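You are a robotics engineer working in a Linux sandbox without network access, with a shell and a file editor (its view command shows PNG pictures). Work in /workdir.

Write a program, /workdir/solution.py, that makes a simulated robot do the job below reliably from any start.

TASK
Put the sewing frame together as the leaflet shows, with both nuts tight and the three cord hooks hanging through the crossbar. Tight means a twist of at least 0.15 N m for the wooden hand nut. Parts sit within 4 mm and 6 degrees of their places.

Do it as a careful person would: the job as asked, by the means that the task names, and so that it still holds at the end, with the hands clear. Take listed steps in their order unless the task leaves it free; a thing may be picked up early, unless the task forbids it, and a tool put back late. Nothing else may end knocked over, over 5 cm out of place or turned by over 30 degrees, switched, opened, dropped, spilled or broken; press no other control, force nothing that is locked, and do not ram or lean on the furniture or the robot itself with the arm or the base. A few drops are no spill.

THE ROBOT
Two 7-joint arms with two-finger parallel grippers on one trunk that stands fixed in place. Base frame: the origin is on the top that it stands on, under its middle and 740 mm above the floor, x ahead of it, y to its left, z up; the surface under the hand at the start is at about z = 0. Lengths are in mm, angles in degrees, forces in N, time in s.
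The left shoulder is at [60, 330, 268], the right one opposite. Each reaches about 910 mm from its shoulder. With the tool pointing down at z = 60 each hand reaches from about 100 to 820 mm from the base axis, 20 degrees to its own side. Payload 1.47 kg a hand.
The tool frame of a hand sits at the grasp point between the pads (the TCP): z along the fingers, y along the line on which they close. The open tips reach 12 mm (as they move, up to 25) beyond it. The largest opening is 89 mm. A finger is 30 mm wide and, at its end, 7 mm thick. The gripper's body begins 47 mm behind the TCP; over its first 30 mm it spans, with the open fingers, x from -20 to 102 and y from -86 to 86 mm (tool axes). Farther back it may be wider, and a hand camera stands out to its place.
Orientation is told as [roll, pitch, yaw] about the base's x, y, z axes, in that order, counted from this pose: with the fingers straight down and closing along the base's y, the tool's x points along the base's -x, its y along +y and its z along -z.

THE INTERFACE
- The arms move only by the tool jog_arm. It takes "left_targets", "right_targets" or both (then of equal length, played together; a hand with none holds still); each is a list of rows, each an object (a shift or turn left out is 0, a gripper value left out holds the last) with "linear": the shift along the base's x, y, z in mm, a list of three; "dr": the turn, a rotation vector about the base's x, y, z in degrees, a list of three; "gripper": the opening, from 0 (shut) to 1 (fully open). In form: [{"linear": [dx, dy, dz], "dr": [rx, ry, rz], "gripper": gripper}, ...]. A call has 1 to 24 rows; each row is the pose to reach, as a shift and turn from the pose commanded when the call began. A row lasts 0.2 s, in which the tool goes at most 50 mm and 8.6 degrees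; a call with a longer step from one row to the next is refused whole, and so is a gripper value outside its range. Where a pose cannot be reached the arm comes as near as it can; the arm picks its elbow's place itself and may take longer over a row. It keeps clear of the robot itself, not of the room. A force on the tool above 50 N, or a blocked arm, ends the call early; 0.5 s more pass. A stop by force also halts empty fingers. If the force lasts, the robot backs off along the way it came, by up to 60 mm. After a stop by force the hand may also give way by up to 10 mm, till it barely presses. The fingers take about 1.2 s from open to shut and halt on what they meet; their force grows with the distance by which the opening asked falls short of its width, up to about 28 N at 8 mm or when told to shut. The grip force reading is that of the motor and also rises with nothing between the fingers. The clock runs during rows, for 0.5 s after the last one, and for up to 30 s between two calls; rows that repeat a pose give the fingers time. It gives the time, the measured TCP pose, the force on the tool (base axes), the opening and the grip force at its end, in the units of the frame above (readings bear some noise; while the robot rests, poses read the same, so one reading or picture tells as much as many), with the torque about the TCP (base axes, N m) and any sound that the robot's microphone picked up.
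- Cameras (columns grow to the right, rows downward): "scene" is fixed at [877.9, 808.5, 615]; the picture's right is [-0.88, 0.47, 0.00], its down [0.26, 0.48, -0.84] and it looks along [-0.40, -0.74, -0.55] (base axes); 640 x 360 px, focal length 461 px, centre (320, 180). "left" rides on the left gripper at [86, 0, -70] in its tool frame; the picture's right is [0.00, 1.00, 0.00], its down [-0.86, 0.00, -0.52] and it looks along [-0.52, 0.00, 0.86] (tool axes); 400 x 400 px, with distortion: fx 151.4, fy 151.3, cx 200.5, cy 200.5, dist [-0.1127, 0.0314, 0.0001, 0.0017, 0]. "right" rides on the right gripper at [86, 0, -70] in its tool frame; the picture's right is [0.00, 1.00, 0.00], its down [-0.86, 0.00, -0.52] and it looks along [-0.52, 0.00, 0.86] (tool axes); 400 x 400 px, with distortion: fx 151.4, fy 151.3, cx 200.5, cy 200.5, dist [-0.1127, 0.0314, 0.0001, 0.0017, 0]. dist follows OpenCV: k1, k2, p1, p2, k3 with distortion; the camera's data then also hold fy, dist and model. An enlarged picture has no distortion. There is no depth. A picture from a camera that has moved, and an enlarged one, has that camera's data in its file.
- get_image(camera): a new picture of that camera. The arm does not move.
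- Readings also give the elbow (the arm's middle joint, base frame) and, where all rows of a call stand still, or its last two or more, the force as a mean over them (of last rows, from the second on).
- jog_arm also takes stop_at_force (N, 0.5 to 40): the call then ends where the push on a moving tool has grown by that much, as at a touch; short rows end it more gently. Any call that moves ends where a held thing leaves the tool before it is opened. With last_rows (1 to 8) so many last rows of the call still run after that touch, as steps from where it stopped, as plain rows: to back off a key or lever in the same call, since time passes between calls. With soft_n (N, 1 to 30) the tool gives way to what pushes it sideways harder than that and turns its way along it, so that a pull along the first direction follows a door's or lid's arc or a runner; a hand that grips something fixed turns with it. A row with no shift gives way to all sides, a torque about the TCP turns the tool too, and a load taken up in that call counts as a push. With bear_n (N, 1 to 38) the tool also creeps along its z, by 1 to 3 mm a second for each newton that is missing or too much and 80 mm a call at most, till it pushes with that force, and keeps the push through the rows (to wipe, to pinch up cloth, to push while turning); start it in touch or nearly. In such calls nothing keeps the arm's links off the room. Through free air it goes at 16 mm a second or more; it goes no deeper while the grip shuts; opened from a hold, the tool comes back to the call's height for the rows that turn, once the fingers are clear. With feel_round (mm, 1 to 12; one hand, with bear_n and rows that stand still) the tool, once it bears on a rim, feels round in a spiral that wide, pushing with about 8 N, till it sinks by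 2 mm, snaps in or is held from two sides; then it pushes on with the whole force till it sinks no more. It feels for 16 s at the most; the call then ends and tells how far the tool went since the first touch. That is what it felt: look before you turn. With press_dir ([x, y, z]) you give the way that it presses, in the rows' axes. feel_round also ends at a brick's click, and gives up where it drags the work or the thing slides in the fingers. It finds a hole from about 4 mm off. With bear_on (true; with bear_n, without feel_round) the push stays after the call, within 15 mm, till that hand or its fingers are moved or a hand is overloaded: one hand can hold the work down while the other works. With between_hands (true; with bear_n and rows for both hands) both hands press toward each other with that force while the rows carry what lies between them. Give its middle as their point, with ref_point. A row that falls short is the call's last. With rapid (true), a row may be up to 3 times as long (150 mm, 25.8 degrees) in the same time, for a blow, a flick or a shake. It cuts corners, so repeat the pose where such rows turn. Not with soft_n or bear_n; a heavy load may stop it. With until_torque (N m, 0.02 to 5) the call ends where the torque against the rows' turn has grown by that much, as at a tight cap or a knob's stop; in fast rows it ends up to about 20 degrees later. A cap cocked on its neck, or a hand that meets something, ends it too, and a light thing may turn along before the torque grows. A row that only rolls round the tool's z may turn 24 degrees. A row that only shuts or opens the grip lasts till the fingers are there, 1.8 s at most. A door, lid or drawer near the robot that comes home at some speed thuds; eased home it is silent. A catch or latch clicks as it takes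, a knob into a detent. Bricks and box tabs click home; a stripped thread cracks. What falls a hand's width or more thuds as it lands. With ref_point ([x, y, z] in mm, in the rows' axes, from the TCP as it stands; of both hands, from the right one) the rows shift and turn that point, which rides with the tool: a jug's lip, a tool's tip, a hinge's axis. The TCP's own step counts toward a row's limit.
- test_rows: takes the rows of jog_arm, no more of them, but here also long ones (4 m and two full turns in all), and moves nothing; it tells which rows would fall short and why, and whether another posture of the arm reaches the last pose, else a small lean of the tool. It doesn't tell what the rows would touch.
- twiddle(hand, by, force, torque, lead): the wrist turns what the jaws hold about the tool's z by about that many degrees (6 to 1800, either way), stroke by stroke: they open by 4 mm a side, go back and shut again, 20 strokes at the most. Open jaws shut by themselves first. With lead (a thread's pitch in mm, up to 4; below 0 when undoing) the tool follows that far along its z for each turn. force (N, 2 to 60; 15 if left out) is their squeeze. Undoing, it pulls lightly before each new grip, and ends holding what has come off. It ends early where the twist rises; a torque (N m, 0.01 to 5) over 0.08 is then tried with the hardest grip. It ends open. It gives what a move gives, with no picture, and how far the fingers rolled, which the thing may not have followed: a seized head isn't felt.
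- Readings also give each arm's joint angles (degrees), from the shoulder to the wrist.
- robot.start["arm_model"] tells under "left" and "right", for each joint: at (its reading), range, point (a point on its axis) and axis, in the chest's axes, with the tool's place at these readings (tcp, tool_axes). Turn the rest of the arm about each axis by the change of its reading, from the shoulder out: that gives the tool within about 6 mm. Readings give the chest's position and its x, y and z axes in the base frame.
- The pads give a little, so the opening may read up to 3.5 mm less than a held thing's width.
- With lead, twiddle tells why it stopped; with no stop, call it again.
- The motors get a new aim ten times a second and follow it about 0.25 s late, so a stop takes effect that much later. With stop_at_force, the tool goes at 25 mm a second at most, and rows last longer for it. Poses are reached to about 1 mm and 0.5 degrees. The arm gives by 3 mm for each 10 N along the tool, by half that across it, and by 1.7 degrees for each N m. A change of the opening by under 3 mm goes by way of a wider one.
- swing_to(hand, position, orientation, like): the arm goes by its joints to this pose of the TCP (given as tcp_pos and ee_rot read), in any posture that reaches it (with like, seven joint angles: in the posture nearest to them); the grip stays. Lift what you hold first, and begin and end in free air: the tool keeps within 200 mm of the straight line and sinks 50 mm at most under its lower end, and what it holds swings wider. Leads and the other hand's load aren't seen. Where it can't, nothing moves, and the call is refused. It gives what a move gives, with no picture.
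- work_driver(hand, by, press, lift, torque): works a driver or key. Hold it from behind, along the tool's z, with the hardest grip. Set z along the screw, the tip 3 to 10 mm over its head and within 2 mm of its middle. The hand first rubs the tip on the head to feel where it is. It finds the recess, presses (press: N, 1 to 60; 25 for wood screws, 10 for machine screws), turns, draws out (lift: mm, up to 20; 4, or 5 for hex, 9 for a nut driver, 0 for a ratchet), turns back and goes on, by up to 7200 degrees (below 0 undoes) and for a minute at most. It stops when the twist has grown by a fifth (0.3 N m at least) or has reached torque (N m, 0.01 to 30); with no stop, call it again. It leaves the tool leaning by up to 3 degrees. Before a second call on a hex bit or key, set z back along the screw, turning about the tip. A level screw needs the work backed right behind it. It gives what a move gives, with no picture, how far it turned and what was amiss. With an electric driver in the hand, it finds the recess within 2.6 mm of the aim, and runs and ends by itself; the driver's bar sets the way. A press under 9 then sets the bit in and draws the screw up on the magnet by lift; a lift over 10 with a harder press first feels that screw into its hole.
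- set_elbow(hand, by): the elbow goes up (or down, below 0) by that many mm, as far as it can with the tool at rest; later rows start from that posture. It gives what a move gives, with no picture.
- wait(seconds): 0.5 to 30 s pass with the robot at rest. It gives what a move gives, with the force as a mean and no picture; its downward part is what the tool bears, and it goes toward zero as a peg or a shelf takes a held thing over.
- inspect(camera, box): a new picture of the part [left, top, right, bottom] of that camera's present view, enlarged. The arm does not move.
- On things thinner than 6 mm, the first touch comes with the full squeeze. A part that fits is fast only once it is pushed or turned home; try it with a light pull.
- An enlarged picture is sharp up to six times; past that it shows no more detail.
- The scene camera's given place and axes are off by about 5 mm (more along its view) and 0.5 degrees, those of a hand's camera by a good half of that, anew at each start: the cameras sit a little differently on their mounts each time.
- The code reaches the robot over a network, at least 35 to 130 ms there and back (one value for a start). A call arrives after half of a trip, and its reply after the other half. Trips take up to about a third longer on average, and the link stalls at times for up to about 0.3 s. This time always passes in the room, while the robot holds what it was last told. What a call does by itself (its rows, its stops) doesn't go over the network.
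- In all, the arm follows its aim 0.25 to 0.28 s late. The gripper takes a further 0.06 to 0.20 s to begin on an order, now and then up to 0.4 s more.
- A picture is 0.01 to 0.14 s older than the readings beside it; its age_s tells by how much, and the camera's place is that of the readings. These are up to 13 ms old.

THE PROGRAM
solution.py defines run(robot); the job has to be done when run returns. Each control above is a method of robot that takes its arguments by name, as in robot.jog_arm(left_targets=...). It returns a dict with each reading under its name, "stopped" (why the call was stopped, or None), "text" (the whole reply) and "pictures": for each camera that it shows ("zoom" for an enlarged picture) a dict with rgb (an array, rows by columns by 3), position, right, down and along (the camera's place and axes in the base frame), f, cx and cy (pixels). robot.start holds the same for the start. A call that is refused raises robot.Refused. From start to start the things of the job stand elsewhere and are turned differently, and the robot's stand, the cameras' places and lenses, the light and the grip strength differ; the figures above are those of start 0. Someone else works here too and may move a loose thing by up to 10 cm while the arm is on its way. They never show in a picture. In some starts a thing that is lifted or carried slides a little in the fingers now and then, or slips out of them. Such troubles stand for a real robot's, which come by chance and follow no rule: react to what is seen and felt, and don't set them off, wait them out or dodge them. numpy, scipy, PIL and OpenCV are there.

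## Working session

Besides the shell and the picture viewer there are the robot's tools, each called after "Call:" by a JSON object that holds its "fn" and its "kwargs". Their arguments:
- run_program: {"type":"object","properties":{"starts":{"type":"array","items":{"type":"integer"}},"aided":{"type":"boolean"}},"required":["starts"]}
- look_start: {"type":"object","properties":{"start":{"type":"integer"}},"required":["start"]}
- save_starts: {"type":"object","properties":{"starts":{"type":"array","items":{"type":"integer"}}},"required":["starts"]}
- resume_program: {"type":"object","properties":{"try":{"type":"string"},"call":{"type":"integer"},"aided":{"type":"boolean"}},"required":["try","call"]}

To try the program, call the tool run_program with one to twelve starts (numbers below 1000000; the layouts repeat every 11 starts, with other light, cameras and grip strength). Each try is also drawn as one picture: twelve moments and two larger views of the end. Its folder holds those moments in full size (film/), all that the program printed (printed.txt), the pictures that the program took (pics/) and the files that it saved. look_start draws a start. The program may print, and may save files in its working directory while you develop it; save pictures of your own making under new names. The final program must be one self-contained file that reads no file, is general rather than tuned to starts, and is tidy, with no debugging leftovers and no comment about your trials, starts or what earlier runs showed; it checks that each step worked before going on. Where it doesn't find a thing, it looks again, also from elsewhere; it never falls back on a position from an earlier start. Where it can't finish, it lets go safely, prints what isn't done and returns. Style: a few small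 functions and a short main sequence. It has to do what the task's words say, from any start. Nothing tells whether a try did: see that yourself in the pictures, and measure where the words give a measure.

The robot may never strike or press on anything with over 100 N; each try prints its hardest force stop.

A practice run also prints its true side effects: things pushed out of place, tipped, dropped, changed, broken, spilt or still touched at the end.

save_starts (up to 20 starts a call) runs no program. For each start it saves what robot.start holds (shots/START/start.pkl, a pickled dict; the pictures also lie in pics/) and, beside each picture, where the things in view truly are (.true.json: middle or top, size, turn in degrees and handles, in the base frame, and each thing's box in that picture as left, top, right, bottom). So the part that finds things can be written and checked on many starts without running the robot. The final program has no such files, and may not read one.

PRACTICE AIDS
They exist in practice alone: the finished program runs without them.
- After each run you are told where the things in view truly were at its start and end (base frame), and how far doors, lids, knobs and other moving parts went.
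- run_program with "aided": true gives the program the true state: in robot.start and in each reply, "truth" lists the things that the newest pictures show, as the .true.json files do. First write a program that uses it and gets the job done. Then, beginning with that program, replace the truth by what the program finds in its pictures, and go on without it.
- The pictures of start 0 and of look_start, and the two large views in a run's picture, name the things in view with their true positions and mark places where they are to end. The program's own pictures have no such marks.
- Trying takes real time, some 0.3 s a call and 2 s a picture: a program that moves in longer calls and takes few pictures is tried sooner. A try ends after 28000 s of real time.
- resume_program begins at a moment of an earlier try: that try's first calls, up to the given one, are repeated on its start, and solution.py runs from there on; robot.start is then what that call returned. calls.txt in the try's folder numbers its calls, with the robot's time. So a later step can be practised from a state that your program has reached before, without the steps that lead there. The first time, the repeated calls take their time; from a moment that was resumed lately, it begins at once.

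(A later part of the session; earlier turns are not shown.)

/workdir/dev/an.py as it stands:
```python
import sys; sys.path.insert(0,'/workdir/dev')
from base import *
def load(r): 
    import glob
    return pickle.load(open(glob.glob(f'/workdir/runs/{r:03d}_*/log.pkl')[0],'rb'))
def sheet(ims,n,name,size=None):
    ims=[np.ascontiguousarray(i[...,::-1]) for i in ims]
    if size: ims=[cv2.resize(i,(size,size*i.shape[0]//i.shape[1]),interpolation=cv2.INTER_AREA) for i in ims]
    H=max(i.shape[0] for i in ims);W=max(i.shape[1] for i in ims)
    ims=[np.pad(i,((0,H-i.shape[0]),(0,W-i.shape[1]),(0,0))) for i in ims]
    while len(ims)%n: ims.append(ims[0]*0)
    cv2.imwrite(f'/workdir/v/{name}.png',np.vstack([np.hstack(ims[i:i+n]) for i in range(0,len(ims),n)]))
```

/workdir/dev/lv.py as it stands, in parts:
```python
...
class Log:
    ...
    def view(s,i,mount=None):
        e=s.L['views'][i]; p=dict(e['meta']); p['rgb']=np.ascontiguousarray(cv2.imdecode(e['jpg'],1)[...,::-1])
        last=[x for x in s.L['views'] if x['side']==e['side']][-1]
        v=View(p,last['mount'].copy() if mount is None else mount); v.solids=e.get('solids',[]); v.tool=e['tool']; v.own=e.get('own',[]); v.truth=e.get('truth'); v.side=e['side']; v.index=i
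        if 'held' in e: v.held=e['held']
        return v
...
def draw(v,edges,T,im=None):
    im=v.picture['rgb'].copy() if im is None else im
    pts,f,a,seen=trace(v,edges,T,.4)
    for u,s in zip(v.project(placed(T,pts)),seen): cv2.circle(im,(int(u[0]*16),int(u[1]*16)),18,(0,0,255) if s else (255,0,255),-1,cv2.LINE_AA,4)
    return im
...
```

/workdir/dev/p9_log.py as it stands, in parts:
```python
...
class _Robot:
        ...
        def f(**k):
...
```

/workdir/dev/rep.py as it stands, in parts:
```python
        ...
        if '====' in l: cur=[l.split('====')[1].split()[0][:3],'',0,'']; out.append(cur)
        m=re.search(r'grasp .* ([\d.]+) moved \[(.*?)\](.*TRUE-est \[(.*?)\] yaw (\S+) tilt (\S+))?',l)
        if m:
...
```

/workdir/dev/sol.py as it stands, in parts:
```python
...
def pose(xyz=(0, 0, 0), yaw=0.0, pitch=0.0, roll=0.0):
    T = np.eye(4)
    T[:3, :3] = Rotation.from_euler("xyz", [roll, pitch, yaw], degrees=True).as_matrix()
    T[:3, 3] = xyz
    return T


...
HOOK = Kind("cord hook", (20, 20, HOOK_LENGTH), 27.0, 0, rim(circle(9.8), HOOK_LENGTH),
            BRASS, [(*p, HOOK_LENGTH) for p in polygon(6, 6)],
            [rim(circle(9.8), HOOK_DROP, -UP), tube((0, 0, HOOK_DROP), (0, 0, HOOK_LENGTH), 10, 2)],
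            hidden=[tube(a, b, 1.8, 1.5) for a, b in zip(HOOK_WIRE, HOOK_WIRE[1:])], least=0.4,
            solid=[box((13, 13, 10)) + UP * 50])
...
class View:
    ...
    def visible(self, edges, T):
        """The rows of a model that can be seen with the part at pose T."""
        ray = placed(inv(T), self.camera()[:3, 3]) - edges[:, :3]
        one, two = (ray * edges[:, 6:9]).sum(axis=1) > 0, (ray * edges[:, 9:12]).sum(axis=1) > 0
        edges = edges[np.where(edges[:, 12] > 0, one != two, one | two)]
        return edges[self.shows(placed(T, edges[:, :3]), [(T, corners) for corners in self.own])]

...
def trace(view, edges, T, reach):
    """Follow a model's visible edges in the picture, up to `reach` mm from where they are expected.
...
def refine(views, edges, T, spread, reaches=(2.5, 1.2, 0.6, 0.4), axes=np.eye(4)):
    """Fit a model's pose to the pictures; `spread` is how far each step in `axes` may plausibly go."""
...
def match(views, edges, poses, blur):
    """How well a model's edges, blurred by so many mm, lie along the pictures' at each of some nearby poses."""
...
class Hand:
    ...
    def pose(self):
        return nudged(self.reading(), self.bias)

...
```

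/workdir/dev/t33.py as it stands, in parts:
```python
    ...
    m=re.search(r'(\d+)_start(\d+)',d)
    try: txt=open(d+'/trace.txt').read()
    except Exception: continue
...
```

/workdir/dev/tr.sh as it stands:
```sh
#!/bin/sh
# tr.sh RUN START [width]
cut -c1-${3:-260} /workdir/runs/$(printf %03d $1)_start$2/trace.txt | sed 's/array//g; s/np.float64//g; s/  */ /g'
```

Call:
{"fn": "run_program", "kwargs": {"starts": [6,7,8,9,10], "aided": true}}

```text
start 6: the program ran to its end; ended at 1269 s after 610 calls; force stops 0; side effects: none; picture: runs/036_start6/film.png
truly, at the start (base frame, mm): upright middle [388.0, -258.0, 121.0], turned 90.0 degrees; upright middle [388.0, -178.0, 121.0], turned 90.0 degrees; collar middle [513.0, -258.0, 18.0], turned 90.0 degrees; collar middle [513.0, -178.0, 18.0], turned 90.0 degrees; crossbar middle [538.0, 27.0, 27.0], turned 90.0 degrees; cord hook middle [353.0, 227.0, 57.0], turned 90.0 degrees; cord hook middle [353.0, 272.0, 57.0], turned 90.0 degrees; cord hook middle [353.0, 317.0, 57.0], turned 90.0 degrees; fence strip middle [538.0, 272.0, 23.0], turned 90.0 degrees; wooden hand nut middle [453.0, 232.0, 20.0], turned 90.0 degrees; wooden hand nut middle [453.0, 312.0, 20.0], turned 90.0 degrees; frame bed middle [398.0, 27.0, 30.0], turned 90.0 degrees; green work board middle [448.0, 27.0, 38.0], turned 90.0 degrees; leaflet middle [168.0, 15.0, 133.0], turned 93.0 degrees
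truly, at the end (base frame, mm): upright middle [433.0, -85.0, 125.0], turned 90.0 degrees; upright middle [433.0, 139.0, 125.0], turned 90.0 degrees; collar middle [434.0, -85.0, 189.0], turned 89.0 degrees; collar middle [434.0, 139.0, 189.0], turned 89.0 degrees; crossbar middle [434.0, 26.0, 201.0], turned 90.0 degrees; cord hook middle [432.0, -45.0, 216.0], turned 0.0 degrees; cord hook middle [483.0, 167.0, 21.0], turned -104.0 degrees; cord hook middle [473.0, 226.0, 19.0], turned -16.0 degrees; fence strip middle [434.0, 27.0, 50.0], turned 90.0 degrees; wooden hand nut middle [452.0, 231.0, 20.0], turned 89.0 degrees; wooden hand nut middle [454.0, 316.0, 20.0], turned 92.0 degrees; blue paste cloth middle [268.0, 670.0, 27.0]
Trying again: the fence strip slipped out of the fingers.
LABFAIL 0
LABFAIL 50.0
end 1269.2

start 7: the program ran to its end; ended at 937 s after 426 calls; force stops 0; side effects: none; picture: runs/036_start7/film.png
truly, at the start (base frame, mm): upright middle [388.0, -358.0, 121.0], turned 90.0 degrees; upright middle [388.0, -278.0, 121.0], turned 90.0 degrees; collar middle [513.0, -358.0, 18.0], turned 90.0 degrees; collar middle [513.0, -278.0, 18.0], turned 90.0 degrees; crossbar middle [538.0, -73.0, 27.0], turned 90.0 degrees; cord hook middle [353.0, 127.0, 57.0], turned 90.0 degrees; cord hook middle [353.0, 172.0, 57.0], turned 90.0 degrees; cord hook middle [353.0, 217.0, 57.0], turned 90.0 degrees; fence strip middle [538.0, 172.0, 23.0], turned 90.0 degrees; wooden hand nut middle [453.0, 132.0, 20.0], turned 90.0 degrees; wooden hand nut middle [453.0, 212.0, 20.0], turned 90.0 degrees; leaflet middle [161.0, 40.0, 133.0], turned 89.0 degrees; frame bed middle [398.0, -73.0, 30.0], turned 90.0 degrees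; green work board middle [448.0, -73.0, 38.0], turned 90.0 degrees
truly, at the end (base frame, mm): upright middle [433.0, -185.0, 125.0], turned 90.0 degrees; upright middle [433.0, 39.0, 125.0], turned 91.0 degrees; collar middle [434.0, -185.0, 189.0], turned 90.0 degrees; collar middle [434.0, 40.0, 189.0], turned 90.0 degrees; crossbar middle [433.0, -73.0, 201.0], turned 90.0 degrees; cord hook middle [434.0, -122.0, 189.0], turned 88.0 degrees; cord hook middle [473.0, -69.0, 38.0], turned 110.0 degrees; cord hook middle [435.0, -22.0, 189.0], turned 88.0 degrees; fence strip middle [433.0, -72.0, 50.0], turned 90.0 degrees; wooden hand nut middle [453.0, 132.0, 20.0], turned 90.0 degrees; wooden hand nut middle [453.0, 212.0, 20.0], turned 90.0 degrees
LABFAIL 0
end 937.1

start 8: the program ran to its end; ended at 982 s after 431 calls; force stops 0; side effects: sewing hook2 on the floor; picture: runs/036_start8/film.png
truly, at the start (base frame, mm): upright middle [388.0, -358.0, 121.0], turned 90.0 degrees; upright middle [388.0, -278.0, 121.0], turned 90.0 degrees; collar middle [513.0, -358.0, 18.0], turned 90.0 degrees; collar middle [513.0, -278.0, 18.0], turned 90.0 degrees; crossbar middle [538.0, -73.0, 27.0], turned 90.0 degrees; cord hook middle [353.0, 127.0, 57.0], turned 90.0 degrees; cord hook middle [353.0, 172.0, 57.0], turned 90.0 degrees; cord hook middle [353.0, 217.0, 57.0], turned 90.0 degrees; fence strip middle [538.0, 172.0, 23.0], turned 90.0 degrees; wooden hand nut middle [453.0, 132.0, 20.0], turned 90.0 degrees; wooden hand nut middle [453.0, 212.0, 20.0], turned 90.0 degrees; frame bed middle [398.0, -73.0, 30.0], turned 90.0 degrees; green work board middle [448.0, -73.0, 38.0], turned 90.0 degrees; leaflet middle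 [159.0, -23.0, 133.0], turned 90.0 degrees
truly, at the end (base frame, mm): upright middle [433.0, -185.0, 125.0], turned 90.0 degrees; upright middle [433.0, 39.0, 125.0], turned 90.0 degrees; collar middle [433.0, -184.0, 189.0], turned 90.0 degrees; collar middle [433.0, 39.0, 189.0], turned 75.0 degrees; crossbar middle [434.0, -73.0, 201.0], turned 90.0 degrees; cord hook middle [433.0, -123.0, 189.0], turned 88.0 degrees; cord hook middle [435.0, -73.0, 189.0], turned 84.0 degrees; cord hook middle [930.0, 200.0, -733.0], turned 133.0 degrees; fence strip middle [433.0, -73.0, 50.0], turned 90.0 degrees; wooden hand nut middle [453.0, 132.0, 20.0], turned 90.0 degrees; wooden hand nut middle [453.0, 212.0, 20.0], turned 90.0 degrees; blue paste cloth middle [267.0, 570.0, 27.0]; rag tray middle [163.0, 582.0, 7.0], turned 90.0 degrees
LABFAIL 50.0
end 982.2

start 9: the program ran to its end; ended at 1940 s after 802 calls; force stops 0; side effects: none; picture: runs/036_start9/film.png
truly, at the start (base frame, mm): upright middle [388.0, -258.0, 121.0], turned 90.0 degrees; upright middle [388.0, -178.0, 121.0], turned 90.0 degrees; collar middle [513.0, -258.0, 18.0], turned 90.0 degrees; collar middle [513.0, -178.0, 18.0], turned 90.0 degrees; crossbar middle [538.0, 27.0, 27.0], turned 90.0 degrees; cord hook middle [353.0, 227.0, 57.0], turned 90.0 degrees; cord hook middle [353.0, 272.0, 57.0], turned 90.0 degrees; cord hook middle [353.0, 317.0, 57.0], turned 90.0 degrees; fence strip middle [538.0, 272.0, 23.0], turned 90.0 degrees; wooden hand nut middle [453.0, 232.0, 20.0], turned 90.0 degrees; wooden hand nut middle [453.0, 312.0, 20.0], turned 90.0 degrees; frame bed middle [398.0, 27.0, 30.0], turned 90.0 degrees; green work board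 middle [448.0, 27.0, 38.0], turned 90.0 degrees; leaflet middle [181.0, 45.0, 133.0], turned 90.0 degrees
truly, at the end (base frame, mm): upright middle [433.0, -85.0, 125.0], turned 90.0 degrees; upright middle [433.0, 139.0, 125.0], turned 90.0 degrees; collar middle [434.0, -85.0, 189.0], turned 90.0 degrees; collar middle [434.0, 139.0, 189.0], turned 15.0 degrees; crossbar middle [434.0, 26.0, 201.0], turned 90.0 degrees; cord hook middle [416.0, 235.0, 19.0], turned 97.0 degrees; cord hook middle [338.0, 91.0, 79.0], turned -110.0 degrees; cord hook middle [434.0, 78.0, 189.0], turned 102.0 degrees; fence strip middle [433.0, 27.0, 50.0], turned 90.0 degrees; wooden hand nut middle [476.0, 234.0, 20.0], turned 80.0 degrees; wooden hand nut middle [454.0, 312.0, 20.0], turned 89.0 degrees
Trying again: the upright slipped out of the fingers.
Trying again: the collar slipped out of the fingers.
Trying again: the crossbar slipped out of the fingers.
LABFAIL -50.0
LABFAIL 0
end 1940.2

start 10: the program ran to its end; ended at 866 s after 422 calls; force stops 0; side effects: none; picture: runs/036_start10/film.png
truly, at the start (base frame, mm): upright middle [388.0, -158.0, 121.0], turned 90.0 degrees; upright middle [388.0, -78.0, 121.0], turned 90.0 degrees; collar middle [513.0, -158.0, 18.0], turned 90.0 degrees; collar middle [513.0, -78.0, 18.0], turned 90.0 degrees; crossbar middle [538.0, 127.0, 27.0], turned 90.0 degrees; cord hook middle [353.0, 327.0, 57.0], turned 90.0 degrees; cord hook middle [353.0, 372.0, 57.0], turned 90.0 degrees; cord hook middle [353.0, 417.0, 57.0], turned 90.0 degrees; fence strip middle [538.0, 372.0, 23.0], turned 90.0 degrees; wooden hand nut middle [453.0, 332.0, 20.0], turned 90.0 degrees; wooden hand nut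 middle [453.0, 412.0, 20.0], turned 90.0 degrees; frame bed middle [398.0, 127.0, 30.0], turned 90.0 degrees; green work board middle [448.0, 127.0, 38.0], turned 90.0 degrees; leaflet middle [174.0, 23.0, 133.0], turned 91.0 degrees
truly, at the end (base frame, mm): upright middle [433.0, 15.0, 125.0], turned 90.0 degrees; upright middle [433.0, 239.0, 125.0], turned 90.0 degrees; collar middle [433.0, 15.0, 189.0], turned 90.0 degrees; collar middle [434.0, 238.0, 189.0], turned 90.0 degrees; crossbar middle [432.0, 126.0, 201.0], turned 90.0 degrees; cord hook middle [432.0, 75.0, 189.0], turned 87.0 degrees; cord hook middle [433.0, 126.0, 189.0], turned 90.0 degrees; cord hook middle [433.0, 176.0, 189.0], turned 89.0 degrees; fence strip middle [433.0, 127.0, 50.0], turned 90.0 degrees; wooden hand nut middle [453.0, 332.0, 20.0], turned 90.0 degrees; wooden hand nut middle [453.0, 412.0, 20.0], turned 90.0 degrees
end 866.3
```

```bash
cd /workdir/dev; cat > ev2.sh <<'E'
#!/bin/sh
sh tr.sh $1 $2 300 | grep -E "==== cord|INJ|held thing|PIN True|TROUBLE|CLOSE|DRAG|LABFAIL|limit|seat cord|grasp cord|PUTBACK" | sed 's/ *INJECTED.*/ INJ/; s/stopped in row.*held thing.*/SLIP/; s/ c[0-9]* v/ v/; s/TRUE-est/T-e/; s/F \[[^]]*\]//; s/PIN True \([a-z ]*\).*->/PIN \1/; s/cord hook/hook/; s/moved \[[^]]*\]//; s/\(CLOSE.*\) \[.*/\1/; s/\(seat hook [^ ]*\) \[[^]]*\]/\1/' | grep -v "slipped out" | cut -c1-120 | awk '!/====/ || $NF!=last {print} /====/{last=$NF}' | head -${3:-40}
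E
for s in 6 7 8 9 10; do echo "-- $s"; sh ev2.sh 36 $s 42; done
```

```text
-- 6
 126.9 v30 . jog l [] [467.7, 162.9, 123.4]  SLIP
 149.3 v34 PIN fence strip  [523.9 249.3 12. ] rpy[ 0. 0. -0.4] T-e [0.1 0.7 0. ] yaw 0.0 tilt 0
 441.0 v71 ==== hook -50.0
 468.4 v73 . jog l [] [534.9, 227.1, 159.4]  INJ
 504.8 v77 PIN hook  L [558.1 232.5 12. ] rpy[ 0. 0. -81.5] T-e [-0.2 0.5 0.2] yaw 8.0 tilt 81
 526.5 v79 CLOSE True left hook w 6.5 
 545.8 v81 CLOSE True right hook w 20.0 
 560.4 v83 grasp hook 0.59  w 20.0 yaw -7.7 T-e [0.1 5.2 1. ] yaw -36.0 tilt 3
 725.2 v84 TROUBLE the hook does not go into its place
 730.2 v86 grasp hook 0.68  w 19.7 yaw 0.1 T-e [-0.4 2.7 0.5] yaw -28.0 tilt 8
 823.1 v88 seat hook -0.0 T-e [ -2. -23.2 26. ] yaw -90.0 tilt 88
 823.1 v88 ==== hook 0
 852.1 v90 . jog l [] [442.3, 272.1, 216.4]  INJ
 886.9 v94 PIN hook  L [439. 260.6 14. ] rpy[ -6.8 -0.2 -99.6] T-e [0.1 0.6 0.3] yaw -207.0 tilt 88
 896.3 v95 DRAG hook L [439.1 260.2 14. ] rpy[ -6.8 -0.2 -99.5]
 938.5 v99 PIN hook  L [480.2 253.8 14.7] rpy[ -7.9 -0. -99.5] T-e [-0.2 0.3 -0.4] yaw -198.0 tilt 88
 948.7 v100 DRAG hook L [480.5 253.4 14.7] rpy[ -7.9 -0. -98.9]
 992.1 v104 PIN hook  L [523.9 246.3 14.6] rpy[ -7.9 -0.1 -100.3] T-e [-1. -0.2 -0.3] yaw -199.0 tilt 88
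1002.4 v105 DRAG hook L [523.8 245.7 14.6] rpy[ -7.9 0.1 -99.1]
1048.2 v109 PIN hook  L [559.2 267.2 14.3] rpy[ -7.3 -0.1 -99.1] T-e [-0.2 0.9 0. ] yaw 1.0 tilt 88
1063.4 v110 DRAG hook L [559.5 267.1 14.3] rpy[ -7.3 -0.1 -99.3]
1108.5 v114 PIN hook  L [561.5 281.3 12. ] rpy[ 0. 0. -97.2] T-e [-0.7 0.8 0.2] yaw -9.0 tilt 82
1131.1 v116 CLOSE True left hook w 3.8 
1136.2 v116 . jog l [] [470.5, 57.6, 346.6]  SLIP
1170.8 v120 PIN hook  L [483.4 166.5 13.4] rpy[-5.7 -0.1 71.8] T-e [0.3 0.3 0.8] yaw -193.0 tilt 87
1184.1 v121 DRAG hook L [483.7 167.1 13.4] rpy[-5.7 0.1 73.8]
1184.1 v121 TROUBLE there is no room to grip the hook
1184.1 v121 LABFAIL
1189.5 v121 ==== hook 50.0
1211.2 v123 . jog l [] [516.2, 198.6, 252.5]  INJ
1247.0 v127 PIN hook  L [483.2 166.2 13.4] rpy[-5.5 0. 71.2] T-e [0.5 0.5 0.9] yaw -194.0 tilt 87
1261.5 v128 DRAG hook L [483.2 166.9 13.4] rpy[-5.5 0.2 73.1]
1261.5 v128 TROUBLE there is no room to grip the hook
1261.5 v128 LABFAIL
-- 7
 362.9 v65 ==== hook -50.0
 385.0 v67 . jog l [] [421.3, 126.6, 189.9]  INJ
 421.4 v71 PIN hook  L [478. 184.9 12. ] rpy[ 0. 0. 112.9] T-e [0.1 0.1 0.2] yaw 24.0 tilt 81
 433.1 v72 DRAG hook L [477.7 184.7 12. ] rpy[ 0. 0. 113.1]
 478.1 v76 PIN hook  L [520.4 201. 12. ] rpy[ 0. 0. 113.9] T-e [-0.3 0. 0.2] yaw 24.0 tilt 81
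 500.4 v78 CLOSE True left hook w 4.1 
 504.2 v78 . jog l [] [482.8, 93.8, 306.5]  SLIP
 538.2 v82 PIN hook  L [507.9 163.4 12. ] rpy[ 0. 0. 129.1] T-e [0.2 0.7 0.2] yaw 39.0 tilt 81
 563.3 v84 CLOSE True left hook w 4.3 
 579.7 v86 CLOSE True right hook w 19.5 
 593.7 v88 grasp hook 0.69  w 19.5 yaw 7.0 T-e [-1.3 -0.4 0.3] yaw 6.0 tilt 0
 611.0 v90 seat hook -0.5 T-e [-1.4 0.3 -0.5] yaw -2.0 tilt 0
 611.0 v90 ==== hook 0
 637.8 v92 . jog l [] [495.7, -73.2, 314.0]  INJ
 779.7 v109 PIN hook  [488.7 -67.3 11.6] rpy[ 12.4 -28.9 -19.1] T-e [ 0.1 -0.3 0.3] yaw 20.0 tilt 33
 789.6 v110 DRAG hook [488.7 -67.4 11.6] rpy[ 12.4 -28.9 -19.1]
 789.6 v110 TROUBLE there is no room to grip the hook
 789.6 v110 LABFAIL
 794.7 v110 ==== hook 50.0
 816.2 v112 . jog l [] [534.5, 217.3, 160.1]  INJ
 851.5 v116 PIN hook  L [523.6 225. 12. ] rpy[ 0. 0. -76.6] T-e [-0.7 -0. 0.2] yaw 13.0 tilt 81
 873.3 v118 CLOSE True left hook w 4.1 
 895.9 v120 CLOSE True right hook w 19.4 
 910.2 v122 grasp hook 0.71  w 19.3 yaw 0.2 T-e [-0.2 0.7 0.6] yaw -2.0 tilt 0
 931.8 v124 seat hook -0.0 T-e [-0.5 -0.5 -1. ] yaw -2.0 tilt 0
-- 8
 350.4 v65 ==== hook -50.0
 377.3 v67 . jog l [] [513.2, -9.8, 256.9]  INJ
 420.6 v71 PIN hook  L [508.6 39.5 12. ] rpy[ 0. 0. 82.9] T-e [0.5 1.5 0.2] yaw -6.0 tilt 81
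 451.0 v73 CLOSE True left hook w 4.0 
 469.3 v75 CLOSE True right hook w 19.5 
 483.3 v77 grasp hook 0.62  w 19.5 yaw 13.3 T-e [0.8 0.6 0. ] yaw 11.0 tilt 1
 505.7 v79 seat hook -0.4 T-e [ 0.2 1.2 -0.6] yaw -2.0 tilt 0
 505.7 v79 ==== hook 0
 530.9 v81 . jog l [] [535.2, 172.1, 159.9]  INJ
 567.4 v85 PIN hook  L [525.6 187.6 12. ] rpy[ 0. 0. -49.2] T-e [0.3 0.4 0.2] yaw 40.0 tilt 81
 591.1 v87 CLOSE True left hook w 4.0 
 610.9 v89 CLOSE True right hook w 19.5 
 625.1 v91 grasp hook 0.77  w 19.5 yaw -5.9 T-e [0.4 1.8 0.6] yaw -11.0 tilt 2
 641.6 v93 seat hook -0.1 T-e [ 1. 0.5 -0.9] yaw -6.0 tilt 0
 641.6 v93 ==== hook 50.0
 667.0 v95 . jog l [] [527.7, 168.9, 204.2]  INJ
 720.6 v102 PIN hook  L [556.6 341.5 0.2] rpy[ -0.5 -0. 173.4] T-e [1.4 0.7 0. ] yaw 84.0 tilt 81
 744.1 v104 CLOSE True left hook w 3.9 
 762.2 v106 CLOSE True right hook w 19.8 
 775.2 v106 . jog r [] [513.9, -166.7, 389.5]  SLIP
 968.4 v133 TROUBLE nowhere (lab cap)
 968.4 v133 LABFAIL
-- 9
 228.9 v41 PIN upright  [496. 141. 12.] rpy[0. 0. 0.] T-e [-0. -1. 0.] yaw 0.0 tilt 0
 364.4 v57 . jog r [] [469.2, -6.7, 283.6]  SLIP
 394.3 v61 PIN collar  [489.4 -93.9 12. ] rpy[0. 0. 0.] T-e [-0.4 -1.1 0.5] yaw -48.0 tilt 0
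 400.7 v62 DRAG collar [489. -93.7 12. ] rpy[0. 0. 0.]
 429.0 v66 PIN collar  [492.8 -93.8 12. ] rpy[0. 0. 0.] T-e [ 0.2 -1.2 0.5] yaw -48.0 tilt 0
 434.7 v67 DRAG collar [492.7 -93.7 12. ] rpy[0. 0. 0.]
 462.9 v71 PIN collar  [498.1 -93.8 12. ] rpy[0. 0. 0.] T-e [-0.1 -1.2 0.5] yaw -47.0 tilt 0
 469.0 v72 DRAG collar [497.8 -93.9 12. ] rpy[0. 0. 0.]
 496.9 v76 PIN collar  [501.7 -93.6 12. ] rpy[0. 0. 0.] T-e [ 0.3 -1.4 0.5] yaw -47.0 tilt 0
 601.1 v90 . jog l [] [554.9, 26.6, 214.2]  SLIP
 631.4 v94 PIN crossbar  [547.2 28. 20. ] rpy[ 0. 0. 13.5] T-e [-0.2 -1. 0. ] yaw 13.0 tilt 0
 690.2 v99 ==== hook -50.0
 713.0 v101 . jog l [] [423.1, 225.6, 189.2]  INJ
 747.7 v105 PIN hook  L [374.5 231.1 12. ] rpy[ 0. 0. -86.6] T-e [-0.7 -0.1 0.2] yaw 3.0 tilt 81
 763.2 v106 DRAG hook L [374.4 231.5 12. ] rpy[ 0. 0. -86.6]
 968.9 v133 TROUBLE nowhere (lab cap)
 968.9 v133 LABFAIL
 987.5 v133 ==== hook 0
1011.3 v135 . jog l [] [494.0, 26.6, 314.1]  INJ
1044.3 v139 PIN hook  L [487.3 16.1 12. ] rpy[ 0. 0. -46.7] T-e [-0.4 -1.2 0.2] yaw 42.0 tilt 82
1056.0 v140 DRAG hook L [487.4 16.1 12. ] rpy[ 0. 0. -46.6]
1107.1 v144 PIN hook  L [492.5 0.5 12. ] rpy[ 0. 0. -35.9] T-e [-0.5 -0.6 0.2] yaw 53.0 tilt 81
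1120.2 v145 DRAG hook L [492.3 0.7 12. ] rpy[ 0. 0. -36.3]
1172.1 v149 PIN hook  L [499. 3.5 14.5] rpy[ -7.4 0.1 -10. ] T-e [-0.2 -0.5 -0.2] yaw -79.0 tilt 88
1185.9 v150 DRAG hook L [498.9 3.7 14.4] rpy[-7.4 0.1 -9.6]
1238.2 v154 PIN hook  L [510.5 -0.4 12. ] rpy[ 0. 0. -9.9] T-e [-0.5 -0.8 0.2] yaw 79.0 tilt 81
1251.4 v155 DRAG hook L [510.4 -0.3 12. ] rpy[ 0. 0. -9.8]
1298.8 v159 PIN hook  L [531.4 -7.1 13.7] rpy[-5.9 0.1 -3.2] T-e [-0.4 -0.8 0.6] yaw -98.0 tilt 87
1310.7 v160 DRAG hook L [530.9 -6.9 13.7] rpy[-5.9 0.1 -3.2]
1326.2 v160 TROUBLE the hook could not be gripped
1365.1 v164 PIN hook  L [553.7 -10.5 13.9] rpy[-7.1 0.3 5.5] T-e [ 0.3 -1.4 0.4] yaw -77.0 tilt 88
1381.5 v165 DRAG hook L [553.7 -10.2 13.9] rpy[-7.1 0.3 4.7]
1428.4 v169 PIN hook  L [575.8 -10.8 12.9] rpy[-3.5 0. 11.6] T-e [ 0.3 -0.7 0.3] yaw -255.0 tilt 84
1459.2 v171 CLOSE True right hook w 5.1 
1478.2 v173 CLOSE True left hook w 18.9 
1492.6 v175 grasp hook 0.51  w 18.9 yaw 6.9 T-e [ 1.3 -3.6 0.4] yaw 49.0 tilt 0
1635.2 v176 TROUBLE the hook does not go into its place
1635.2 v176 LABFAIL
1635.2 v176 PUTBACK
1657.2 v176 ==== hook 50.0
1675.1 v178 . jog l [] [465.8, 316.3, 163.3]  INJ
1747.2 v188 PIN hook  L [379.2 427.1 2.8] rpy[ -7.6 0.2 -28.4] T-e [-0.7 -1. -0.5] yaw -76.0 tilt 88
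-- 10
 376.0 v65 ==== hook -50.0
 401.7 v67 . jog l [] [522.8, 260.3, 244.0]  INJ
 435.1 v71 PIN hook  L [552.6 335.7 12. ] rpy[ 0. 0. -34.] T-e [-0.6 -0.8 0.2] yaw 55.0 tilt 81
 460.0 v73 CLOSE True left hook w 6.0 
 480.4 v75 CLOSE True right hook w 19.6 
 495.6 v77 grasp hook 0.69  w 19.6 yaw -12.7 T-e [0.3 1. 0.5] yaw -15.0 tilt 0
 513.3 v79 seat hook -0.0 T-e [-0.1 -0.8 -1. ] yaw -3.0 tilt 0
 513.3 v79 ==== hook 0
 542.1 v81 . jog l [] [498.4, 152.7, 313.6]  INJ
 576.8 v85 PIN hook  L [497.9 175.9 12. ] rpy[ 0. 0. 155.8] T-e [-0.9 0.2 0.2] yaw 66.0 tilt 81
 591.2 v86 DRAG hook L [497.9 176.1 12. ] rpy[ 0. 0. 155.6]
 638.0 v90 PIN hook  L [520. 171.5 12. ] rpy[ 0. 0. 160.8] T-e [-1. -0.3 0.2] yaw -109.0 tilt 81
 659.6 v92 CLOSE True left hook w 4.4 
 677.6 v94 CLOSE True right hook w 19.0 
 693.1 v96 grasp hook 0.79  w 19.0 yaw 0.2 T-e [-0.4 -0.4 0.4] yaw 0.0 tilt 0
 714.7 v98 seat hook -0.0 T-e [-0.3 -1.4 -1. ] yaw 0.0 tilt 0
 714.7 v98 ==== hook 50.0
 743.9 v100 . jog l [] [534.8, 414.7, 158.7]  INJ
 779.2 v104 PIN hook  L [524.5 428.4 12. ] rpy[ 0. 0. -64.5] T-e [-0.6 -0.4 0.2] yaw 25.0 tilt 81
 800.4 v106 CLOSE True left hook w 5.5 
 823.1 v108 CLOSE True right hook w 19.5 
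 838.7 v110 grasp hook 0.76  w 19.5 yaw 0.3 T-e [-0.4 0.1 0.4] yaw -1.0 tilt 1
 858.6 v112 seat hook -0.0 T-e [-0.9 -0.6 -1. ] yaw -1.0 tilt 0
```

```bash
cd /workdir/dev; cat > t35.py <<'E'
from lv import *
from an import sheet
import re,time
ims=[]
edges=np.vstack([HOOK.edges,*HOOK.hidden]); telling=edges[edges[:,2]<17]
for run,starts in ((35,range(6)),(36,range(6,11))):
  for s in starts:
    L=Log(run,s); lines=open(L.dir+'/trace.txt').read().splitlines()
    meets=[i for i,l in enumerate(lines) if ' MEET ' in l]; fits=[f for f in L.fits if f[0]=='meet']
    for i,(t,k,T,vs) in zip(meets,fits):
        if k!='cord hook': continue
        g=[l for l in lines[i:i+8] if ' grasp cord' in l]
        if not g: continue
        true=float(re.findall(r'yaw (\S+)',g[0])[-1])
        views=[L.view(j) for j in vs[:2]]
        turns=np.arange(-180,180,6); t0=time.time()
        sc=np.array([[match([v],telling,[refine([v],edges,T@pose(yaw=a),(1.5,1.5,1.5,2,2,0),(1.2,.7,.4))],.25)[0] for a in turns] for v in views])
        print(run,s,vs[:2],'true',true,'taker',turns[sc[0].argmax()],sc[0].max().round(2),'giver',turns[sc[1].argmax()],sc[1].max().round(2),'both',turns[sc.sum(0).argmax()],[len(v.visible(telling,T)) for v in views],round(time.time()-t0,1),flush=True)
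        if len(ims)<15 and (abs(true)>25 or len(ims)<4):
            for v in views: im=draw(v,edges,T); cv2.putText(im,f'{run}/{s} {true}',(3,14),0,.5,(255,0,0),1); ims.append(im)
sheet(ims,4,'a',360)
E
OMP_NUM_THREADS=1 timeout 570 python t35.py
```

```text
35 0 [90, 91] true -85.0 taker -84 0.45 giver -96 0.55 both -84 [0, 35] 4.5
35 0 [112, 113] true -14.0 taker -18 0.22 giver 0 0.73 both -18 [0, 36] 4.6
35 0 [126, 127] true 20.0 taker -180 0.0 giver 12 0.8 both 12 [0, 36] 3.6
35 1 [205, 206] true -19.0 taker 114 0.1 giver -90 0.88 both -90 [0, 9] 3.4
35 1 [251, 252] true 2.0 taker -180 0.0 giver 6 0.48 both 6 [0, 36] 3.5
35 3 [78, 79] true -1.0 taker -168 0.31 giver 90 0.94 both 90 [0, 8] 3.9
35 4 [297, 298] true -8.0 taker 120 0.16 giver 12 0.68 both -6 [0, 36] 4.3
35 5 [307, 308] true 82.0 taker 72 0.06 giver 90 0.52 both 78 [0, 35] 3.3
35 5 [343, 344] true -91.0 taker -180 0.0 giver 90 0.88 both 90 [0, 35] 3.2
35 5 [401, 402] true 5.0 taker -180 0.0 giver 90 0.96 both 90 [0, 8] 3.3
36 6 [79, 80] true -36.0 taker -12 0.41 giver 90 0.64 both 84 [3, 12] 4.4
36 7 [84, 85] true 6.0 taker 114 0.03 giver 6 0.76 both 6 [0, 36] 3.8
36 7 [118, 119] true -2.0 taker -84 0.07 giver -90 0.9 both -90 [0, 9] 4.2
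36 8 [73, 74] true 11.0 taker -180 0.0 giver 12 0.66 both 12 [0, 36] 3.5
36 8 [87, 88] true -11.0 taker 0 0.6 giver 90 0.93 both 90 [9, 8] 4.4
36 9 [171, 172] true 49.0 taker -132 0.16 giver 42 0.51 both 42 [0, 36] 4.3
36 9 [201, 202] true 16.0 taker -180 0.0 giver 90 0.92 both 90 [0, 8] 3.2
36 10 [73, 74] true -15.0 taker 12 0.16 giver 18 0.41 both 18 [0, 19] 4.0
36 10 [92, 93] true 0.0 taker 30 0.11 giver -6 0.69 both 18 [0, 36] 4.1
36 10 [106, 107] true -1.0 taker -24 0.17 giver 90 0.87 both 90 [0, 9] 3.8
```

View /workdir/v/a.png

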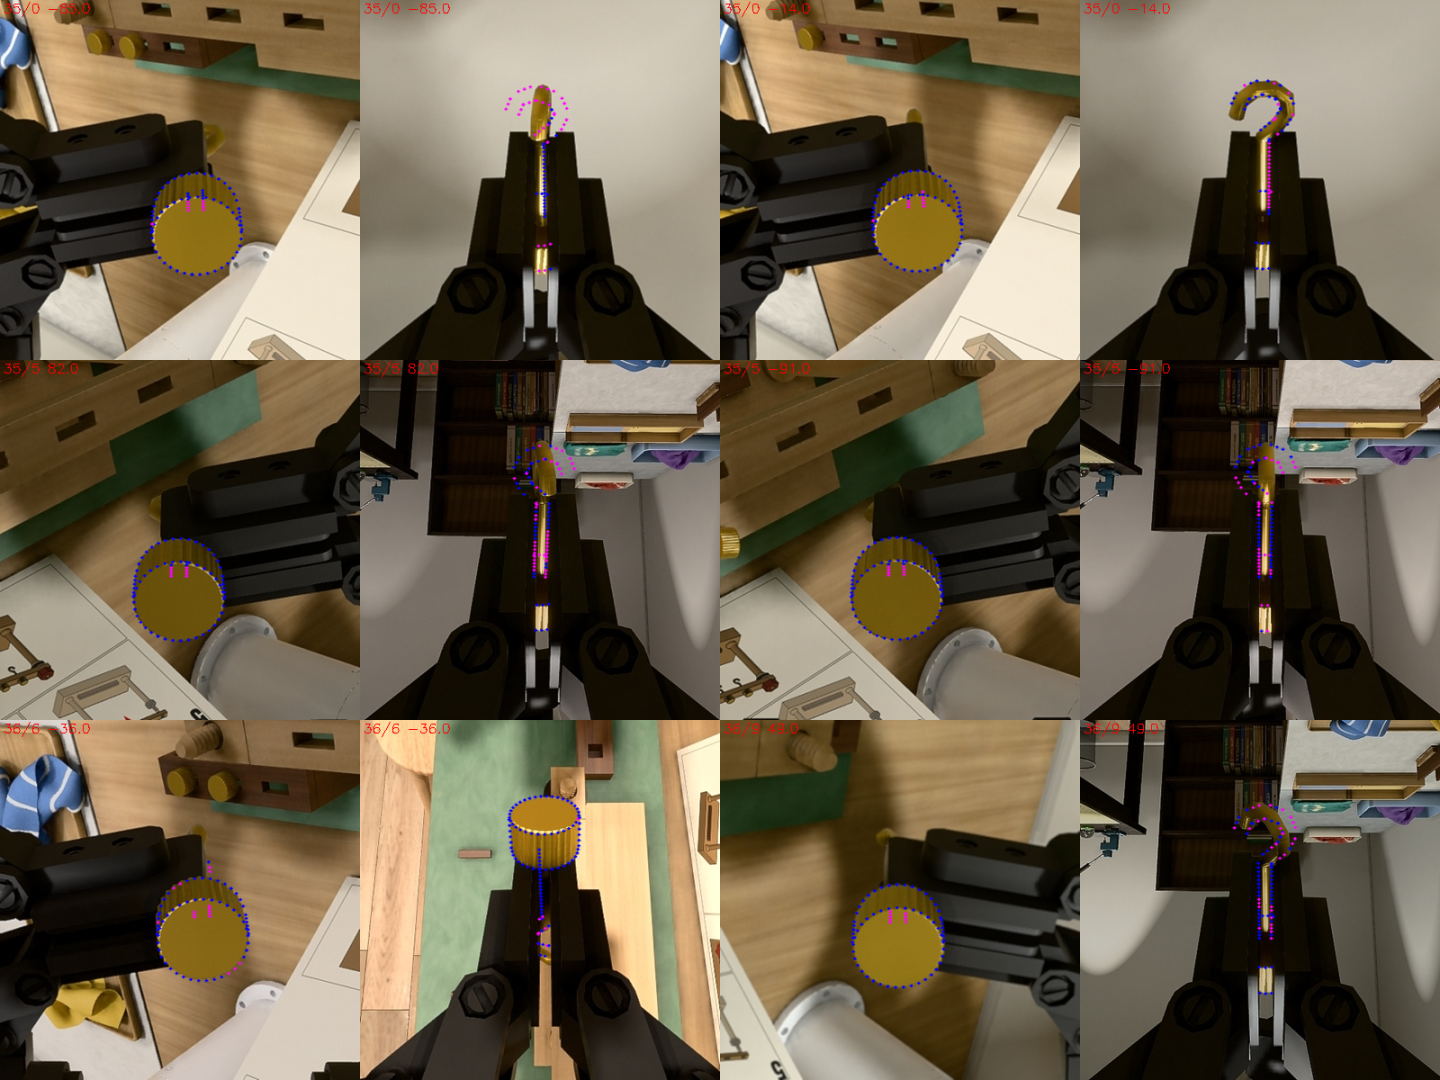

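```bash
cd /workdir/dev; ls -la; cat mk.sh; wc -l p1_vision.py p2_hand.py p3_job.py p9_log.py
```

```text
total 1740
drwxr-xr-x 10 agent agent    4096 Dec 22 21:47 .
drwxr-xr-x  9 agent agent    4096 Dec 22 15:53 ..
-rw-r--r--  1 agent agent     669 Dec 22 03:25 an.py
-rw-r--r--  1 agent agent    3596 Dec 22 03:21 base.py
-rw-r--r--  1 agent agent     502 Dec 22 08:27 drops.py
-rw-r--r--  1 agent agent     392 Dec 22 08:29 dv.py
-rw-r--r--  1 agent agent    1753 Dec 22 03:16 e1.py
-rw-r--r--  1 agent agent    1581 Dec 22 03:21 e2.py
-rw-r--r--  1 agent agent    2018 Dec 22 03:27 e3.py
-rw-r--r--  1 agent agent    3281 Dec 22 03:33 e4.py
-rw-r--r--  1 agent agent     120 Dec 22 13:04 ed.py
-rw-r--r--  1 agent agent     497 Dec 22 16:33 ev.sh
-rw-r--r--  1 agent agent     502 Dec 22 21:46 ev2.sh
-rw-r--r--  1 agent agent    2759 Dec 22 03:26 fit0.py
-rw-r--r--  1 agent agent     176 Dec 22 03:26 fixL.npy
-rw-r--r--  1 agent agent    2016 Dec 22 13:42 lv.py
-rw-r--r--  1 agent agent     828 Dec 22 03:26 m1.py
-rw-r--r--  1 agent agent    2024 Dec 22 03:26 m2.py
-rw-r--r--  1 agent agent    1286 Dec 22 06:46 miss.py
-rw-r--r--  1 agent agent     181 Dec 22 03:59 mk.sh
drwxr-xr-x  2 agent agent    4096 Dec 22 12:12 old
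drwxr-xr-x  2 agent agent    4096 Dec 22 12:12 old15
drwxr-xr-x  2 agent agent    4096 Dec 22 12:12 old16
drwxr-xr-x  2 agent agent    4096 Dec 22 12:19 old18
drwxr-xr-x  2 agent agent    4096 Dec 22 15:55 old22
drwxr-xr-x  2 agent agent    4096 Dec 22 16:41 old28
drwxr-xr-x  2 agent agent    4096 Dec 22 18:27 old30
drwxr-xr-x  2 agent agent    4096 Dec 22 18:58 old33
-rw-r--r--  1 agent agent   23212 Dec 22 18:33 p1_vision.py
-rw-r--r--  1 agent agent    8083 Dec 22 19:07 p2_hand.py
-rw-r--r--  1 agent agent   38696 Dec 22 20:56 p3_job.py
-rw-r--r--  1 agent agent   27983 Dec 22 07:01 p3_job_half.bak
-rw-r--r--  1 agent agent     140 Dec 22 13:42 p8_a.py
-rw-r--r--  1 agent agent    1001 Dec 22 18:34 p8_b.py
-rw-r--r--  1 agent agent     894 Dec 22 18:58 p8_c.py
-rw-r--r--  1 agent agent    1008 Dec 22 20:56 p8_h.py
-rw-r--r--  1 agent agent     550 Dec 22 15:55 p8_i.py
-rw-r--r--  1 agent agent    2662 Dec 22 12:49 p8_kin.py
-rw-r--r--  1 agent agent    2398 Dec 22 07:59 p8_lab.py
-rw-r--r--  1 agent agent    8392 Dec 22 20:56 p9_log.py
-rw-r--r--  1 agent agent    1452 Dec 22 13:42 rep.py
-rw-r--r--  1 agent agent     519 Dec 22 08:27 seq.py
-rw-r--r--  1 agent agent    1073 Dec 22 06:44 slides.py
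-rw-r--r--  1 agent agent    1045 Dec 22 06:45 slides2.py
-rw-r--r--  1 agent agent   69991 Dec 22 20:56 sol.py
-rw-r--r--  1 agent agent    2065 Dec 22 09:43 stl.py
-rw-r--r--  1 agent agent    1551 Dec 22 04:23 t1.py
-rw-r--r--  1 agent agent     576 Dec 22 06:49 t16.py
-rw-r--r--  1 agent agent     469 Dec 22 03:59 t2.py
-rw-r--r--  1 agent agent     692 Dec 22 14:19 t21.py
-rw-r--r--  1 agent agent     750 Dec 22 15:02 t22.py
-rw-r--r--  1 agent agent     337 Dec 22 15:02 t23.py
-rw-r--r--  1 agent agent     391 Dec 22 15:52 t24.py
-rw-r--r--  1 agent agent     633 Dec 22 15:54 t25.py
-rw-r--r--  1 agent agent     651 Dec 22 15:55 t26.py
-rw-r--r--  1 agent agent     614 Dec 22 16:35 t27.py
-rw-r--r--  1 agent agent     853 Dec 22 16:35 t28.py
-rw-r--r--  1 agent agent     770 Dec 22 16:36 t29.py
-rw-r--r--  1 agent agent    1260 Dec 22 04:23 t3.py
-rw-r--r--  1 agent agent     861 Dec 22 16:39 t30.py
-rw-r--r--  1 agent agent    1046 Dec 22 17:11 t31.py
-rw-r--r--  1 agent agent     771 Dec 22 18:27 t32.py
-rw-r--r--  1 agent agent    1522 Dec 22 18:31 t33.py
-rw-r--r--  1 agent agent     716 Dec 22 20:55 t34.py
-rw-r--r--  1 agent agent    1286 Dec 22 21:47 t35.py
-rw-r--r--  1 agent agent     850 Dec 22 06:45 t4.py
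-rw-r--r--  1 agent agent     436 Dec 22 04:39 t5.py
-rw-r--r--  1 agent agent     249 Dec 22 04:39 t6.py
-rw-r--r--  1 agent agent    1866 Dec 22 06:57 tfit.py
-rw-r--r--  1 agent agent    1583 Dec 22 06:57 tfit2.py
-rw-r--r--  1 agent agent     159 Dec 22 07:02 thook.py
-rw-r--r--  1 agent agent     835 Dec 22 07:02 thook2.py
-rw-r--r--  1 agent agent    1074 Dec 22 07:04 thook3.py
-rw-r--r--  1 agent agent     569 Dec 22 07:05 thook4.py
-rw-r--r--  1 agent agent 1254039 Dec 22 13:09 tl.pkl
-rw-r--r--  1 agent agent    1611 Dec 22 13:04 tl.py
-rwxr-xr-x  1 agent agent     151 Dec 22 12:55 tr.sh
-rw-r--r--  1 agent agent   22065 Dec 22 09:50 truthfit.pkl
-rw-r--r--  1 agent agent    2454 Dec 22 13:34 ts.py
-rw-r--r--  1 agent agent    1006 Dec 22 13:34 ts2.py
-rw-r--r--  1 agent agent     835 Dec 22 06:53 tsurvey.py
-rw-r--r--  1 agent agent     896 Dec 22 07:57 tsw.py
-rw-r--r--  1 agent agent    3904 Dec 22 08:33 tum.py
-rw-r--r--  1 agent agent    2129 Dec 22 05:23 x1.py
cd /workdir/dev; cat p1_vision.py p2_hand.py p3_job.py > sol.py; cat sol.py p9_log.py > ../solution.py; python -m pyflakes sol.py 2>/dev/null || python -m py_compile ../solution.py
  474 p1_vision.py
  168 p2_hand.py
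  773 p3_job.py
  123 p9_log.py
 1538 total
```

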